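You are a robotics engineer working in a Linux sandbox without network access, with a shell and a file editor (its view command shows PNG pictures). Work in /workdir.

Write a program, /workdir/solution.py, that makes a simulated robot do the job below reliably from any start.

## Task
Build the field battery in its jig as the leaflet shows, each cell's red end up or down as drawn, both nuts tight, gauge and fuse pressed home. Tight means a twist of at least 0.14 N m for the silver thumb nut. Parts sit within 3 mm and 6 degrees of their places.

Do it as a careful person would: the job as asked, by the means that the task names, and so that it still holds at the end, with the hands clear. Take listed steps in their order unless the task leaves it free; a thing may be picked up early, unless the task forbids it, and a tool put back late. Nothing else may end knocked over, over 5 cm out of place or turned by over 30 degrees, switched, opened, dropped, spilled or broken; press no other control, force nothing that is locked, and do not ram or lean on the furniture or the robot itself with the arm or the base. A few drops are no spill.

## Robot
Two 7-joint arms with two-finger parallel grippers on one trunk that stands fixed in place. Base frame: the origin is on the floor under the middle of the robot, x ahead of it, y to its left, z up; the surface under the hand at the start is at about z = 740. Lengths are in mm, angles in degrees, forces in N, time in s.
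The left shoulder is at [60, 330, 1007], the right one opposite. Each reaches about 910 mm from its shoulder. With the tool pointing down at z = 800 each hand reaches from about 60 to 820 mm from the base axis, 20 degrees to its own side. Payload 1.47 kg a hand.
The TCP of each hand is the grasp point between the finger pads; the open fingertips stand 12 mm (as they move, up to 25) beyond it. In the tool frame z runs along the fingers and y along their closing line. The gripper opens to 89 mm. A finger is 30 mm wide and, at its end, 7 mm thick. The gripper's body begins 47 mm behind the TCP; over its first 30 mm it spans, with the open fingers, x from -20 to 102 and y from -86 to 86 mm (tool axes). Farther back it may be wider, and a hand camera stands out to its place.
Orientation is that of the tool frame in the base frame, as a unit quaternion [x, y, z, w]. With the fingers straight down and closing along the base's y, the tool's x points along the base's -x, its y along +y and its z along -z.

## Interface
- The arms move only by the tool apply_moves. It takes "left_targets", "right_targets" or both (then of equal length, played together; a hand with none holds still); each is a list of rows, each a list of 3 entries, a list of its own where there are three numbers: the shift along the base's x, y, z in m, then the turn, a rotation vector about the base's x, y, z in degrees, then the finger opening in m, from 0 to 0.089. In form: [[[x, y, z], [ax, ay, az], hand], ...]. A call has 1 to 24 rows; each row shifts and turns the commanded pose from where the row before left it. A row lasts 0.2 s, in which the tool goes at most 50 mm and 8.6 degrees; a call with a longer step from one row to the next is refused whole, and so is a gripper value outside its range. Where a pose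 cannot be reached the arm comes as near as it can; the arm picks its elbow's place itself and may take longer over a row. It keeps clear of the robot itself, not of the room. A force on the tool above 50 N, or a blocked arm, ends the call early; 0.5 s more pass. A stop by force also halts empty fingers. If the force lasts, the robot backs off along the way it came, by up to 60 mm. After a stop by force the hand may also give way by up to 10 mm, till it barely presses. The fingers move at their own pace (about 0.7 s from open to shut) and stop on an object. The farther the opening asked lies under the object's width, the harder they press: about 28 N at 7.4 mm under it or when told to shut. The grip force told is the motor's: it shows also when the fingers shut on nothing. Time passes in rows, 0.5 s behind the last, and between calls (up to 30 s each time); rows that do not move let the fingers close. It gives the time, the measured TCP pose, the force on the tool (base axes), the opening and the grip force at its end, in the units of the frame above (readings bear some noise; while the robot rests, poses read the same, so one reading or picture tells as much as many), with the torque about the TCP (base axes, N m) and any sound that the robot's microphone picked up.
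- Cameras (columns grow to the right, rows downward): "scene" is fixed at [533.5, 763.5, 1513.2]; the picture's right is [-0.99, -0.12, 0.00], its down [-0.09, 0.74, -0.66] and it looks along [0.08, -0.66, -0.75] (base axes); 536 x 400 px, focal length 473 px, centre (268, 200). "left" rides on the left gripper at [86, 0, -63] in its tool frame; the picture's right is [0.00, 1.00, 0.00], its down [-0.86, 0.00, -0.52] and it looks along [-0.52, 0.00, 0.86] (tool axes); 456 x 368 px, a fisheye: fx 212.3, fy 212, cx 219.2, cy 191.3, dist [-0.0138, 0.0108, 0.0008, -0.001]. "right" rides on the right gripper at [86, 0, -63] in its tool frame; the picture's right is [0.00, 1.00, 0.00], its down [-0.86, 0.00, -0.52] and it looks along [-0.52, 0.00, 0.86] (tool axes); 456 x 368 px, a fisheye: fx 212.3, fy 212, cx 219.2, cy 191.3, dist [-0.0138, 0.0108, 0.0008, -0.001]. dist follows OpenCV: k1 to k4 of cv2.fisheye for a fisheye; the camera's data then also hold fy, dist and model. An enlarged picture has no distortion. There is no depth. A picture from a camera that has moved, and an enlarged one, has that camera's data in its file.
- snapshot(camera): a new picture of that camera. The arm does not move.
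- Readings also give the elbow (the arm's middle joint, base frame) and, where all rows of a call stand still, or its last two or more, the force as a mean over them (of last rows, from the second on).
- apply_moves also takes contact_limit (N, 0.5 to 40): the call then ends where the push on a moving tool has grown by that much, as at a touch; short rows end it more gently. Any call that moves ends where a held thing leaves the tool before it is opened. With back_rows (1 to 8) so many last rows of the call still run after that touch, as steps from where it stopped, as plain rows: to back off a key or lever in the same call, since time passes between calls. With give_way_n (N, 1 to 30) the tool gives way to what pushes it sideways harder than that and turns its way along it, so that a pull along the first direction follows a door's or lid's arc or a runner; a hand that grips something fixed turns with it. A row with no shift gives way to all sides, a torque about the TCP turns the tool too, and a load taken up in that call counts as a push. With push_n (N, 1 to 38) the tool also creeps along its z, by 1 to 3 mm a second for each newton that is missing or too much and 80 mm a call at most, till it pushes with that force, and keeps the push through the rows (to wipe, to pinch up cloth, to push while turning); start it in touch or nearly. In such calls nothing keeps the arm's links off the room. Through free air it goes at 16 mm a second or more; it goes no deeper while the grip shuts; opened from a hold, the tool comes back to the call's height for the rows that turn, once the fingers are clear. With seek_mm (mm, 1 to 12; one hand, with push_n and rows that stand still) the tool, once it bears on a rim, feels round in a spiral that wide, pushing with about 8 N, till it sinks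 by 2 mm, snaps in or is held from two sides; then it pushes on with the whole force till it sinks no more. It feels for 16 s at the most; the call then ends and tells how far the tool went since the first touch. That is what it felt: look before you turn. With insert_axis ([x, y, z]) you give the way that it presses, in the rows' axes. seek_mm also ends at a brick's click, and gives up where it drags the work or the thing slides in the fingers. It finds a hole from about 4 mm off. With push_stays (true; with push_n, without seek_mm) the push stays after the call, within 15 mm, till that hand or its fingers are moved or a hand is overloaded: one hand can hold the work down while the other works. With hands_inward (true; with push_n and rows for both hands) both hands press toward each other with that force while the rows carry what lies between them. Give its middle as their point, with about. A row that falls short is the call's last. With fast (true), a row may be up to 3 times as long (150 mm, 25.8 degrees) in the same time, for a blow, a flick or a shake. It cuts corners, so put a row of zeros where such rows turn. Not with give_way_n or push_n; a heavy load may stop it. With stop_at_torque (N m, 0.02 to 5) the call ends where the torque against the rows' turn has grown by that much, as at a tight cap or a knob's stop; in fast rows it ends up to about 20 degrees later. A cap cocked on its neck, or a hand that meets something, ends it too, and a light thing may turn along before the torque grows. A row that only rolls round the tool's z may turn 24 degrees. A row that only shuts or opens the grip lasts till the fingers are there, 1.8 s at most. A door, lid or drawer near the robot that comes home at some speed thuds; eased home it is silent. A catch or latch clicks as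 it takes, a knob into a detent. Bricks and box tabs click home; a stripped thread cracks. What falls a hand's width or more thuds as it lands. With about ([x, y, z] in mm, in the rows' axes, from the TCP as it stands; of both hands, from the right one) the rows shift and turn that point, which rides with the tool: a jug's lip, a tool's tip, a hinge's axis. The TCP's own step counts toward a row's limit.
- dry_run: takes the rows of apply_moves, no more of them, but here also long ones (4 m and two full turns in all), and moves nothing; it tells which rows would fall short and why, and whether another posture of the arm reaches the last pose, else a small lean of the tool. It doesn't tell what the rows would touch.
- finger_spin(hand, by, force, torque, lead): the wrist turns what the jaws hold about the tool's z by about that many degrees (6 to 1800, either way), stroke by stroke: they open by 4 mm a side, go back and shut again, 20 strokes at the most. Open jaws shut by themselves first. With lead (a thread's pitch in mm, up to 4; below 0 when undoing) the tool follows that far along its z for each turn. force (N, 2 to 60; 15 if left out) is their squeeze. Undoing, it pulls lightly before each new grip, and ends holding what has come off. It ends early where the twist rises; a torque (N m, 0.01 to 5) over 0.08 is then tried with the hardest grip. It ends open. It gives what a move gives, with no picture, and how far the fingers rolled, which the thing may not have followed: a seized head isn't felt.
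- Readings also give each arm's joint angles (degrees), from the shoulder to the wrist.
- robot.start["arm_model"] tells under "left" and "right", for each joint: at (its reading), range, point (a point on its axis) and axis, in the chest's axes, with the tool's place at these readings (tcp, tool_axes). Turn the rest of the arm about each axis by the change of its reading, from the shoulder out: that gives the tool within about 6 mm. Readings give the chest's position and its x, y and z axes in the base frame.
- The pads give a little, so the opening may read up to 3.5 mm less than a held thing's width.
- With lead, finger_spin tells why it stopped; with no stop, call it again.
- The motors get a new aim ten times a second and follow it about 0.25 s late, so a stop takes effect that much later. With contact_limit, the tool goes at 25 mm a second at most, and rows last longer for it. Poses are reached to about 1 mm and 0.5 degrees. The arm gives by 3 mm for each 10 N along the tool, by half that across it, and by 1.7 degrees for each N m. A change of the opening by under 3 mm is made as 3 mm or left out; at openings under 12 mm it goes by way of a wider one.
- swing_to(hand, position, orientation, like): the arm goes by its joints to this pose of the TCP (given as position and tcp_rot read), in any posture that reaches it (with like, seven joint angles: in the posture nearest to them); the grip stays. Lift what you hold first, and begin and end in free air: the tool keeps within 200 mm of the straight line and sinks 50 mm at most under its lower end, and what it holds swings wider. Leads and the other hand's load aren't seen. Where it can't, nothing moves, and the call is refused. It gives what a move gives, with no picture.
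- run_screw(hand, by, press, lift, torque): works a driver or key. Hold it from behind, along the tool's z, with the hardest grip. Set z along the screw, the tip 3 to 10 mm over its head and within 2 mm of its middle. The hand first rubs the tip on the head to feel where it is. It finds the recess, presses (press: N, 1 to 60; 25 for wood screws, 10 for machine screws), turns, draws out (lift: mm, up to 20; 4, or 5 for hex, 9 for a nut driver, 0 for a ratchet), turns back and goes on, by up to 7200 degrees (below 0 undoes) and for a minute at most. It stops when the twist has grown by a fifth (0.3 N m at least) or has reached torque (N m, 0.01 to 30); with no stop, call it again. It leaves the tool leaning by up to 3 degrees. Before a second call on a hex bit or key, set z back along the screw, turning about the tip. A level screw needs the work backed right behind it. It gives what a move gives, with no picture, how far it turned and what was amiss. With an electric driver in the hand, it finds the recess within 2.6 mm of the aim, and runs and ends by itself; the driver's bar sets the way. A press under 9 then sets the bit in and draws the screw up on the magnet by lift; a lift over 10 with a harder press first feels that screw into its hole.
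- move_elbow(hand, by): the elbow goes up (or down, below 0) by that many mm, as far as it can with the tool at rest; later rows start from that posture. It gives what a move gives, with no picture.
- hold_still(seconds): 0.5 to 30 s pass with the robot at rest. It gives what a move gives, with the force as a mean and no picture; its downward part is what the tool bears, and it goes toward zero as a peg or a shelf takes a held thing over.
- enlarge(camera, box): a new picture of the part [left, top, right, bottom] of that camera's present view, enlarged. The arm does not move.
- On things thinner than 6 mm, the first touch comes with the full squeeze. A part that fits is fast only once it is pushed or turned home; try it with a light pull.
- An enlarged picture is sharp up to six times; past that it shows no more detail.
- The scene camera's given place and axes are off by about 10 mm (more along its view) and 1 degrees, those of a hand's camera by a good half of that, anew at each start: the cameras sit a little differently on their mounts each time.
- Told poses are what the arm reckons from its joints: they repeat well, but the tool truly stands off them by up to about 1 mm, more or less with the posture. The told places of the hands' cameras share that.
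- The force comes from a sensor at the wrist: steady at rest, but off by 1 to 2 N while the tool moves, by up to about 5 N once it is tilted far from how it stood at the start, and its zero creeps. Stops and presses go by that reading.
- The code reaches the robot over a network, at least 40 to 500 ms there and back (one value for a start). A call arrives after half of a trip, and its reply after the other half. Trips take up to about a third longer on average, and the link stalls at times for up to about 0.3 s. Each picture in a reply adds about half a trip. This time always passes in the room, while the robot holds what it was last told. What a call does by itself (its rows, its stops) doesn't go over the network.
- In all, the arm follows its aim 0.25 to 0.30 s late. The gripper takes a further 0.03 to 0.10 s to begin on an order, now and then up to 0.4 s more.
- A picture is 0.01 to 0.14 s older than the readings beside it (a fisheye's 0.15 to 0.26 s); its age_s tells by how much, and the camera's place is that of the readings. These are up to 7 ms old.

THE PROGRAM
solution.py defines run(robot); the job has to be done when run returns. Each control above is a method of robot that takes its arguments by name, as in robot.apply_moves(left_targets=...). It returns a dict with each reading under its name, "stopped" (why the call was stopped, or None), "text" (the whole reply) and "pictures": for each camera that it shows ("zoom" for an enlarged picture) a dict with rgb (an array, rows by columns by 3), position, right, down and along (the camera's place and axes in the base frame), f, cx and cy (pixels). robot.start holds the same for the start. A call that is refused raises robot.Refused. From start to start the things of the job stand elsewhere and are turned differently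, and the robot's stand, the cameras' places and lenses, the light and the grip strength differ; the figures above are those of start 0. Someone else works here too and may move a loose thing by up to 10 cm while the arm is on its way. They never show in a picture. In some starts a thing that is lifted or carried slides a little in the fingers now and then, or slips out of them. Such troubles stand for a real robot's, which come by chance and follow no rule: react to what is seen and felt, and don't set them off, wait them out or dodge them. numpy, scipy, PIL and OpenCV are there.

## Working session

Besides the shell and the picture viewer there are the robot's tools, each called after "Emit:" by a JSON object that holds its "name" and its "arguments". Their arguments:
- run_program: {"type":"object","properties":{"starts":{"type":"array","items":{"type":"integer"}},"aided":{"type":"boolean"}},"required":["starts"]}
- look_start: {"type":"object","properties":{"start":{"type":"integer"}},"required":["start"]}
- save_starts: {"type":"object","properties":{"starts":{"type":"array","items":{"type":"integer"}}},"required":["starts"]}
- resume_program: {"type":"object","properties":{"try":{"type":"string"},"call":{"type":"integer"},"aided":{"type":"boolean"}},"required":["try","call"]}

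Start 0 reads:
t: 0.0
left_position: [371.0, 331.7, 1090.0]
left_tcp_rot: [0.0, 1.0, -0.001, 0.001]
left_wrist_force: [0.0, 0.0, 0.0]
left_moment: [0.0, 0.0, 0.0]
left_gripper_width: 88.8
left_grasp_force: 0.0
left_joint angles: [52.9, -43.0, -34.4, 124.9, -22.7, 92.3, -154.8]
left_elbow: [-18.1, 482.0, 1251.0]
right_position: [456.0, -80.7, 1012.2]
right_tcp_rot: [0.0, 1.0, 0.0, 0.0]
right_wrist_force: [0.0, 0.0, 0.0]
right_moment: [0.0, 0.0, 0.0]
right_gripper_width: 88.8
right_grasp_force: 0.3
right_joint angles: [26.7, -1.9, 5.4, 111.5, 0.2, 70.3, -148.0]
right_elbow: [96.0, -306.0, 1301.9]
chest position: [0.1, 0.1, 1006.8]
chest axes: [[1.0, 0.0004, 0.0], [-0.0004, 1.0, 0.0], [0.0, 0.0, 1.0]]
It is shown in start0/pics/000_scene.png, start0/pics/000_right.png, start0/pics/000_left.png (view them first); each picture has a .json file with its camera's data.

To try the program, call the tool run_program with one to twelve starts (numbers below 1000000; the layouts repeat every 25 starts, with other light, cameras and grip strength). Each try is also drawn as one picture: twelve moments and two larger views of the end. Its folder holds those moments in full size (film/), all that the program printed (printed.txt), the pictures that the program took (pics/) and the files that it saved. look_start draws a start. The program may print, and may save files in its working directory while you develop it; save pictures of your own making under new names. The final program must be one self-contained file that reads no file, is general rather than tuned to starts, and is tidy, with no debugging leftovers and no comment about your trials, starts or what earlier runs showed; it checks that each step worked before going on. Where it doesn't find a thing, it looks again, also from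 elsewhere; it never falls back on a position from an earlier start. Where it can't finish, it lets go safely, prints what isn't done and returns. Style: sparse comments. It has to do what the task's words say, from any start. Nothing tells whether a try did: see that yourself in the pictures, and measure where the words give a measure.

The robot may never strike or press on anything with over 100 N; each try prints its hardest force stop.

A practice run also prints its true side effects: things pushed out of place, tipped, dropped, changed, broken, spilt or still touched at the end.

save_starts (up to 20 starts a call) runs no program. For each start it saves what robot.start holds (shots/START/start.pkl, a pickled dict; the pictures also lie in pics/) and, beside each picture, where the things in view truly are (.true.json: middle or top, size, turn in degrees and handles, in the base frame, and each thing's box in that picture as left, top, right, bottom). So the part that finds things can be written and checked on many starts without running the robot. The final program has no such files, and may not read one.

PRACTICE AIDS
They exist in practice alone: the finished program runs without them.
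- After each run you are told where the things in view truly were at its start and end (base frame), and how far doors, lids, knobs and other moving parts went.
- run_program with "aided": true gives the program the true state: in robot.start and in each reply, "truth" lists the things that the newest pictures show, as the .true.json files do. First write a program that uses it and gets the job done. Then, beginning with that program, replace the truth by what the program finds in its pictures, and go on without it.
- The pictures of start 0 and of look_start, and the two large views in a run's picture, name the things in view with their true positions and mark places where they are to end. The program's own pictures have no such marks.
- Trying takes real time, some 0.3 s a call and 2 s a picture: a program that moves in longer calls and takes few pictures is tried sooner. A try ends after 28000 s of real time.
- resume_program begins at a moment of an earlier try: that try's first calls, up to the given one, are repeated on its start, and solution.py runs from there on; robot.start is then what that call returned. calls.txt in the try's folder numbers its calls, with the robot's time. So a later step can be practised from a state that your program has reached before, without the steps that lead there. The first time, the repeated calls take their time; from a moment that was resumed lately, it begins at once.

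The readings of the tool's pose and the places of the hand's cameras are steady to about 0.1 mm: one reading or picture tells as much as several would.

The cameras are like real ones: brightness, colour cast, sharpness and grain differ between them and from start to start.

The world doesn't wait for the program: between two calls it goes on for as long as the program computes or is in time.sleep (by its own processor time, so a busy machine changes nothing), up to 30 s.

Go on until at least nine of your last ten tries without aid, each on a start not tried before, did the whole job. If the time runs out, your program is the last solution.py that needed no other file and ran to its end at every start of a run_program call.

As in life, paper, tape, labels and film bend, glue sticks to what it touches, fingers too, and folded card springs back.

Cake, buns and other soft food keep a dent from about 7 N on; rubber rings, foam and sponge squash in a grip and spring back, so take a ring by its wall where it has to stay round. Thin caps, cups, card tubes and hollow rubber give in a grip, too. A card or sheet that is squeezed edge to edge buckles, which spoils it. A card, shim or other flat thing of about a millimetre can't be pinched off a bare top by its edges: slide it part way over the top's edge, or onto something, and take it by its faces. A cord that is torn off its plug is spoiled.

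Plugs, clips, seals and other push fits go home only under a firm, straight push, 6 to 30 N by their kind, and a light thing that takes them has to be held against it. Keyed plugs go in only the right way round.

```bash
cd /workdir; ls -laR . | head -50; cat start0/pics/*.json; nproc; free -g; python3 -c "import sys, cv2, numpy, scipy; print(sys.version, cv2.__version__, numpy.__version__, scipy.__version__)"
```

```text
.:
total 16
drwxr-xr-x  4 agent agent 4096 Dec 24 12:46 .
drwxr-xr-x 22 root  root  4096 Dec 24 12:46 ..
drwxr-xr-x  2 agent agent 4096 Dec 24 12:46 pics
drwxr-xr-x  3 agent agent 4096 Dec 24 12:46 start0

./pics:
total 8
drwxr-xr-x 2 agent agent 4096 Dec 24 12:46 .
drwxr-xr-x 4 agent agent 4096 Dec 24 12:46 ..

./start0:
total 12
drwxr-xr-x 3 agent agent 4096 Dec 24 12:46 .
drwxr-xr-x 4 agent agent 4096 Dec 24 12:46 ..
drwxr-xr-x 2 agent agent 4096 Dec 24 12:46 pics

./start0/pics:
total 876
drwxr-xr-x 2 agent agent   4096 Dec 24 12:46 .
drwxr-xr-x 3 agent agent   4096 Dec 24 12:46 ..
-rw-r--r-- 1 agent agent    270 Jan  1  1970 000_left.json
-rw-r--r-- 1 agent agent 245651 Jan  1  1970 000_left.png
-rw-r--r-- 1 agent agent    270 Jan  1  1970 000_right.json
-rw-r--r-- 1 agent agent 265718 Jan  1  1970 000_right.png
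-rw-r--r-- 1 agent agent    195 Jan  1  1970 000_scene.json
-rw-r--r-- 1 agent agent 361262 Jan  1  1970 000_scene.png
{"position": [285.5, 332.1, 1152.9], "right": [0.0009, 1.0, -0.0019], "down": [0.8557, 0.0003, 0.5176], "along": [0.5176, -0.0021, -0.8557], "f": 212.3, "cx": 219.2, "cy": 191.3, "fy": 212.0, "dist": [-0.0138, 0.0108, 0.0008, -0.001], "model": "fisheye", "age_s": 0.211}{"position": [369.6, -80.1, 1075.4], "right": [0.0001, 1.0, -0.0005], "down": [0.8561, 0.0002, 0.5167], "along": [0.5167, -0.0005, -0.8561], "f": 212.3, "cx": 219.2, "cy": 191.3, "fy": 212.0, "dist": [-0.0138, 0.0108, 0.0008, -0.001], "model": "fisheye", "age_s": 0.176}{"position": [533.5, 763.5, 1513.2], "right": [-0.993, -0.118, 0.0], "down": [-0.0883, 0.7432, -0.6632], "along": [0.0783, -0.6586, -0.7485], "f": 473.1, "cx": 268.0, "cy": 200.0, "age_s": 0.041}2
               total        used        free      shared  buff/cache   available
Mem:               3           0           3           0           0           3
Swap:              0           0           0
3.13.15 (main, Aug  5 2026, 12:25:43) [GCC 15.3.0] 4.12.0 2.3.5 1.16.1
```

View /workdir/start0/pics/000_scene.png

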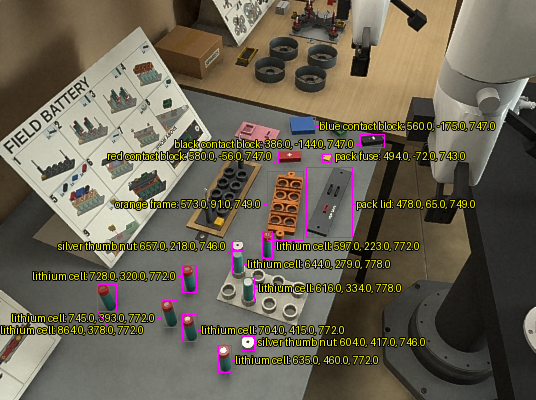

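View /workdir/start0/pics/000_right.png

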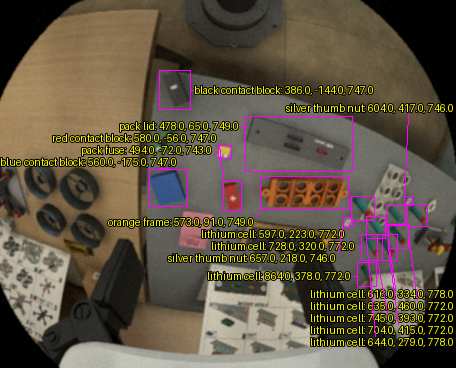

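View /workdir/start0/pics/000_left.png

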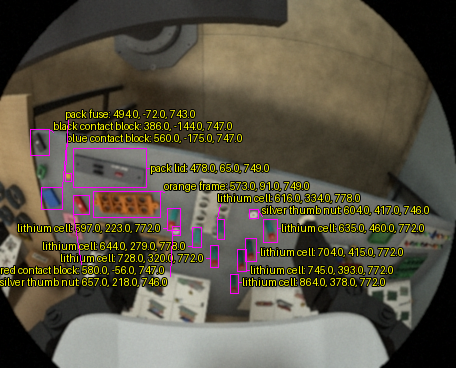

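Emit:
{"name": "save_starts", "arguments": {"starts": [0,1,2,3,4,5,6,7,8,9,10,11]}}

```text
shots/0: start.pkl, pics/000_scene.true.json, pics/000_right.true.json, pics/000_left.true.json
shots/1: start.pkl, pics/000_scene.true.json, pics/000_right.true.json, pics/000_left.true.json
shots/2: start.pkl, pics/000_scene.true.json, pics/000_right.true.json, pics/000_left.true.json
shots/3: start.pkl, pics/000_scene.true.json, pics/000_right.true.json, pics/000_left.true.json
shots/4: start.pkl, pics/000_scene.true.json, pics/000_right.true.json, pics/000_left.true.json
shots/5: start.pkl, pics/000_scene.true.json, pics/000_right.true.json, pics/000_left.true.json
shots/6: start.pkl, pics/000_scene.true.json, pics/000_right.true.json, pics/000_left.true.json
shots/7: start.pkl, pics/000_scene.true.json, pics/000_right.true.json, pics/000_left.true.json
shots/8: start.pkl, pics/000_scene.true.json, pics/000_right.true.json, pics/000_left.true.json
shots/9: start.pkl, pics/000_scene.true.json, pics/000_right.true.json, pics/000_left.true.json
shots/10: start.pkl, pics/000_scene.true.json, pics/000_right.true.json, pics/000_left.true.json
shots/11: start.pkl, pics/000_scene.true.json, pics/000_right.true.json, pics/000_left.true.json
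```

Emit:
{"name": "look_start", "arguments": {"start": 1}}

```text
t: 0.0
left_position: [379.5, 510.7, 1089.8]
left_tcp_rot: [0.0, 1.0, 0.0, 0.0]
left_wrist_force: [0.0, 0.0, 0.0]
left_moment: [0.0, 0.0, 0.0]
left_gripper_width: 88.7
left_grasp_force: 0.0
left_joint angles: [-60.8, -24.1, 24.5, 117.8, 9.8, 84.4, 140.9]
left_elbow: [42.1, 253.0, 1294.0]
right_position: [385.4, 66.2, 1084.4]
right_tcp_rot: [0.0, 1.0, -0.001, 0.0]
right_wrist_force: [0.0, 0.0, 0.0]
right_moment: [0.0, 0.0, 0.0]
right_gripper_width: 88.7
right_grasp_force: 0.1
right_joint angles: [45.5, 7.1, 5.7, 89.2, -0.8, 83.8, -128.8]
right_elbow: [117.8, -264.1, 1291.1]
chest position: [0.1, -0.1, 1006.8]
chest axes: [[1.0, 0.0, 0.0], [0.0, 1.0, 0.0], [0.0, 0.0, 1.0]]
pictures: runs/002_start1/pics/000_scene.png, runs/002_start1/pics/000_right.png, runs/002_start1/pics/000_left.png
```

```bash
cd /workdir; cat shots/0/pics/000_scene.true.json; echo; python3 -c "
import pickle
d=pickle.load(open('shots/0/start.pkl','rb'))
for k,v in d.items():
    if k=='pictures':
        for c,p in v.items(): print(c,{a:(b if a!='rgb' else b.shape) for a,b in p.items()})
    else: print(k,v)
"
```

```text
{"time_s": 0.0, "things": [{"name": "lithium cell", "centre": [728.0, 320.0, 772.0], "size": [18.0, 18.0, 65.0], "yaw": -81.0, "tilt": 0, "foot_top_z": [740.0, 805.0], "box": [182, 265, 196, 292]}, {"name": "lithium cell", "centre": [597.0, 223.0, 772.0], "size": [18.0, 18.0, 65.0], "yaw": -92.0, "tilt": 0, "foot_top_z": [740.0, 805.0], "box": [262, 231, 272, 258]}, {"name": "lithium cell", "centre": [616.0, 334.0, 778.0], "size": [18.0, 18.0, 65.0], "yaw": -103.0, "tilt": 180, "foot_top_z": [746.0, 811.0], "box": [243, 277, 254, 301]}, {"name": "lithium cell", "centre": [635.0, 460.0, 772.0], "size": [18.0, 18.0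, 65.0], "yaw": 95.0, "tilt": 0, "foot_top_z": [740.0, 805.0], "box": [218, 345, 231, 372]}, {"name": "lithium cell", "centre": [745.0, 393.0, 772.0], "size": [18.0, 18.0, 65.0], "yaw": 82.0, "tilt": 0, "foot_top_z": [740.0, 805.0], "box": [161, 300, 177, 327]}, {"name": "lithium cell", "centre": [704.0, 415.0, 772.0], "size": [18.0, 18.0, 65.0], "yaw": 4.0, "tilt": 0, "foot_top_z": [740.0, 805.0], "box": [182, 314, 197, 341]}, {"name": "lithium cell", "centre": [864.0, 378.0, 772.0], "size": [18.0, 18.0, 65.0], "yaw": 31.0, "tilt": 0, "foot_top_z": [740.0, 805.0], "box": [97, 284, 116, 311]}, {"name": "lithium cell", "centre": [644.0, 279.0, 778.0], "size": [18.0, 18.0, 65.0], "yaw": -103.0, "tilt": 180, "foot_top_z": [746.0, 811.0], "box": [232, 250, 243, 273]}, {"name": "orange frame", "centre": [573.0, 91.0, 749.0], "size": [189.0, 58.0, 18.0], "yaw": 88.0, "tilt": 0, "foot_top_z": [740.0, 758.0], "box": [267, 171, 303, 240]}, {"name": "red contact block", "centre": [580.0, -56.0, 747.0], "size": [23.0, 52.0, 14.0], "yaw": -78.0, "tilt": 0, "foot_top_z": [740.0, 754.0], "box": [278, 151, 301, 163]}, {"name": "blue contact block", "centre": [560.0, -175.0, 747.0], "size": [59.0, 52.0, 14.0], "yaw": -167.0, "tilt": 0, "foot_top_z": [740.0, 754.0], "box": [289, 117, 315, 135]}, {"name": "black contact block", "centre": [386.0, -144.0, 747.0], "size": [23.0, 52.0, 14.0], "yaw": 109.0, "tilt": 0, "foot_top_z": [740.0, 754.0], "box": [360, 134, 384, 147]}, {"name": "pack lid", "centre": [478.0, 65.0, 749.0], "size": [196.0, 44.0, 18.0], "yaw": -104.0, "tilt": 0, "foot_top_z": [740.0, 758.0], "box": [306, 167, 352, 237]}, {"name": "silver thumb nut", "centre": [657.0, 218.0, 746.0], "size": [22.0, 21.0, 12.0], "yaw": 39.0, "tilt": 0, "foot_top_z": [740.0, 752.0], "box": [232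, 241, 243, 251]}, {"name": "silver thumb nut", "centre": [604.0, 417.0, 746.0], "size": [22.0, 21.0, 12.0], "yaw": -116.0, "tilt": 0, "foot_top_z": [740.0, 752.0], "box": [241, 336, 254, 350]}, {"name": "pack fuse", "centre": [494.0, -72.0, 743.0], "size": [19.0, 6.0, 20.0], "yaw": -104.0, "tilt": 90, "foot_top_z": [740.0, 745.0], "box": [322, 154, 331, 162]}]}
stopped None
text t: 0.0
left_position: [371.0, 331.7, 1090.0]
left_tcp_rot: [0.0, 1.0, -0.001, 0.001]
left_wrist_force: [0.0, 0.0, 0.0]
left_moment: [0.0, 0.0, 0.0]
left_gripper_width: 88.8
left_grasp_force: 0.0
left_joint angles: [52.9, -43.0, -34.4, 124.9, -22.7, 92.3, -154.8]
left_elbow: [-18.1, 482.0, 1251.0]
right_position: [456.0, -80.7, 1012.2]
right_tcp_rot: [0.0, 1.0, 0.0, 0.0]
right_wrist_force: [0.0, 0.0, 0.0]
right_moment: [0.0, 0.0, 0.0]
right_gripper_width: 88.8
right_grasp_force: 0.3
right_joint angles: [26.7, -1.9, 5.4, 111.5, 0.2, 70.3, -148.0]
right_elbow: [96.0, -306.0, 1301.9]
chest position: [0.1, 0.1, 1006.8]
chest axes: [[1.0, 0.0004, 0.0], [-0.0004, 1.0, 0.0], [0.0, 0.0, 1.0]]
t 0.0
left_position [371.0, 331.7, 1090.0]
left_tcp_rot [0.0, 1.0, -0.001, 0.001]
left_wrist_force [0.0, 0.0, 0.0]
left_moment [0.0, 0.0, 0.0]
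left_gripper_width 88.8
left_grasp_force 0.0
left_joint angles [52.9, -43.0, -34.4, 124.9, -22.7, 92.3, -154.8]
left_elbow [-18.1, 482.0, 1251.0]
right_position [456.0, -80.7, 1012.2]
right_tcp_rot [0.0, 1.0, 0.0, 0.0]
right_wrist_force [0.0, 0.0, 0.0]
right_moment [0.0, 0.0, 0.0]
right_gripper_width 88.8
right_grasp_force 0.3
right_joint angles [26.7, -1.9, 5.4, 111.5, 0.2, 70.3, -148.0]
right_elbow [96.0, -306.0, 1301.9]
chest position [0.1, 0.1, 1006.8]
chest axes [[1.0, 0.0004, 0.0], [-0.0004, 1.0, 0.0], [0.0, 0.0, 1.0]]
scene {'position': array([ 533.5,  763.5, 1513.2]), 'right': array([-0.993, -0.118,  0.   ]), 'down': array([-0.0883,  0.7432, -0.6632]), 'along': array([ 0.0783, -0.6586, -0.7485]), 'f': 473.1, 'cx': 268.0, 'cy': 200.0, 'age_s': 0.041, 'rgb': (400, 536, 3)}
right {'position': array([ 369.6,  -80.1, 1075.4]), 'right': array([ 1.e-04,  1.e+00, -5.e-04]), 'down': array([8.561e-01, 2.000e-04, 5.167e-01]), 'along': array([ 5.167e-01, -5.000e-04, -8.561e-01]), 'f': 212.3, 'cx': 219.2, 'cy': 191.3, 'fy': 212.0, 'dist': array([-0.0138,  0.0108,  0.0008, -0.001 ]), 'model': 'fisheye', 'age_s': 0.176, 'rgb': (368, 456, 3)}
left {'position': array([ 285.5,  332.1, 1152.9]), 'right': array([ 9.0e-04,  1.0e+00, -1.9e-03]), 'down': array([8.557e-01, 3.000e-04, 5.176e-01]), 'along': array([ 0.5176, -0.0021, -0.8557]), 'f': 212.3, 'cx': 219.2, 'cy': 191.3, 'fy': 212.0, 'dist': array([-0.0138,  0.0108,  0.0008, -0.001 ]), 'model': 'fisheye', 'age_s': 0.211, 'rgb': (368, 456, 3)}
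arm_model {'left': {'at': [52.89, -42.96, -34.44, 124.93, -22.67, 92.29, -154.79], 'range': [[-175.0, 175.0], [-116.0, 118.0], [-175.0, 175.0], [-3.0, 181.0], [-175.0, 175.0], [-95.0, 178.0], [-175.0, 175.0]], 'point': [[60.0, 330.0, 0.0], [60.0, 330.0, 0.0], [-60.5, 489.3, 214.4], [-17.7, 481.9, 243.9], [301.9, 364.3, 329.7], [301.9, 364.3, 329.7], [370.8, 331.8, 232.8]], 'axis': [[0.0, 0.0, -1.0], [0.7975, 0.6033, 0.0], [0.4112, -0.5436, -0.7318], [0.408, 0.8276, -0.3855], [-0.9037, 0.4261, -0.0418], [0.4265, 0.9045, -0.0004], [-0.0015, 0.0012, 1.0]], 'slides': [False, False, False, False, False, False, False], 'tcp': [371.0, 331.6, 83.0], 'tool_axes': [[-1.0, 0.0007, -0.0015], [0.0007, 1.0, -0.0012], [0.0015, -0.0012, -1.0]]}, 'right': {'at': [26.68, -1.88, 5.43, 111.55, 0.19, 70.3, -147.98], 'range': [[-175.0, 175.0], [-116.0, 118.0], [-175.0, 175.0], [-3.0, 181.0], [-175.0, 175.0], [-95.0, 178.0], [-175.0, 175.0]], 'point': [[60.0, -330.0, 0.0], [60.0, -330.0, 0.0], [51.4, -334.3, 292.8], [95.9, -306.4, 294.6], [391.2, -121.3, 252.2], [391.2, -121.3, 252.2], [455.7, -80.9, 155.2]], 'axis': [[0.0, 0.0, 1.0], [-0.4491, 0.8935, 0.0], [-0.0292, -0.0147, 0.9995], [-0.5315, 0.8471, -0.0031], [0.7981, 0.4996, -0.3368], [-0.5306, 0.8477, 0.0], [0.0003, 0.0002, -1.0]], 'slides': [False, False, False, False, False, False, False], 'tcp': [455.7, -80.9, 5.4], 'tool_axes': [[-1.0, -0.0004, -0.0003], [-0.0004, 1.0, 0.0002], [0.0003, 0.0002, -1.0]]}}
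```

View /workdir/runs/002_start1/pics/000_scene.png

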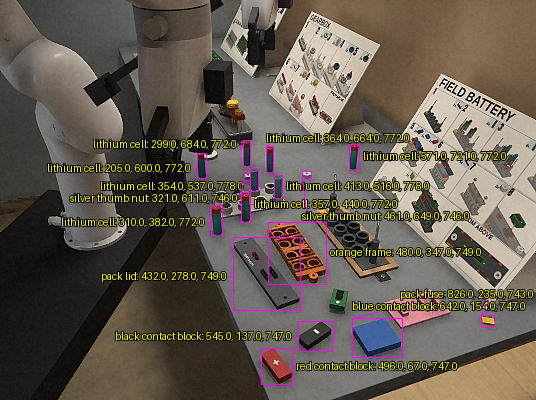

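Emit:
{"name": "save_starts", "arguments": {"starts": [12,13,14,15,16,17,18,19,20,21,22,23,24]}}

```text
shots/12: start.pkl, pics/000_scene.true.json, pics/000_right.true.json, pics/000_left.true.json
shots/13: start.pkl, pics/000_scene.true.json, pics/000_right.true.json, pics/000_left.true.json
shots/14: start.pkl, pics/000_scene.true.json, pics/000_right.true.json, pics/000_left.true.json
shots/15: start.pkl, pics/000_scene.true.json, pics/000_right.true.json, pics/000_left.true.json
shots/16: start.pkl, pics/000_scene.true.json, pics/000_right.true.json, pics/000_left.true.json
shots/17: start.pkl, pics/000_scene.true.json, pics/000_right.true.json, pics/000_left.true.json
shots/18: start.pkl, pics/000_scene.true.json, pics/000_right.true.json, pics/000_left.true.json
shots/19: start.pkl, pics/000_scene.true.json, pics/000_right.true.json, pics/000_left.true.json
shots/20: start.pkl, pics/000_scene.true.json, pics/000_right.true.json, pics/000_left.true.json
shots/21: start.pkl, pics/000_scene.true.json, pics/000_right.true.json, pics/000_left.true.json
shots/22: start.pkl, pics/000_scene.true.json, pics/000_right.true.json, pics/000_left.true.json
shots/23: start.pkl, pics/000_scene.true.json, pics/000_right.true.json, pics/000_left.true.json
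shots/24: start.pkl, pics/000_scene.true.json, pics/000_right.true.json, pics/000_left.true.json
```

```bash
cd /workdir; mkdir -p v; cat > mont.py <<'E'
import pickle, numpy as np, cv2, sys
def load(s): return pickle.load(open(f'shots/{s}/start.pkl','rb'))
def mont(ims, cols):
    h=max(i.shape[0] for i in ims); w=max(i.shape[1] for i in ims)
    rows=(len(ims)+cols-1)//cols
    M=np.zeros((rows*h,cols*w,3),np.uint8)
    for k,i in enumerate(ims):
        M[(k//cols)*h:(k//cols)*h+i.shape[0],(k%cols)*w:(k%cols)*w+i.shape[1]]=i
    return M
def save(n,rgb): cv2.imwrite(n,rgb[...,::-1])
if __name__=='__main__':
    for g,ss in enumerate([range(0,9),range(9,18),range(18,25)]):
        ims=[]
        for s in ss:
            im=load(s)['scene']['rgb'].copy() if 'scene' in load(s) else load(s)['pictures']['scene']['rgb'].copy()
            cv2.putText(im,str(s),(5,25),0,0.9,(255,255,0),2); ims.append(im)
        save(f'v/scene{g}.png',mont(ims,3))
E
sleep 2; python3 mont.py; python3 -c "
import pickle
d=pickle.load(open('shots/0/start.pkl','rb')); print(d.keys())"
```

```text
dict_keys(['stopped', 'text', 't', 'left_position', 'left_tcp_rot', 'left_wrist_force', 'left_moment', 'left_gripper_width', 'left_grasp_force', 'left_joint angles', 'left_elbow', 'right_position', 'right_tcp_rot', 'right_wrist_force', 'right_moment', 'right_gripper_width', 'right_grasp_force', 'right_joint angles', 'right_elbow', 'chest position', 'chest axes', 'pictures', 'arm_model'])
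```

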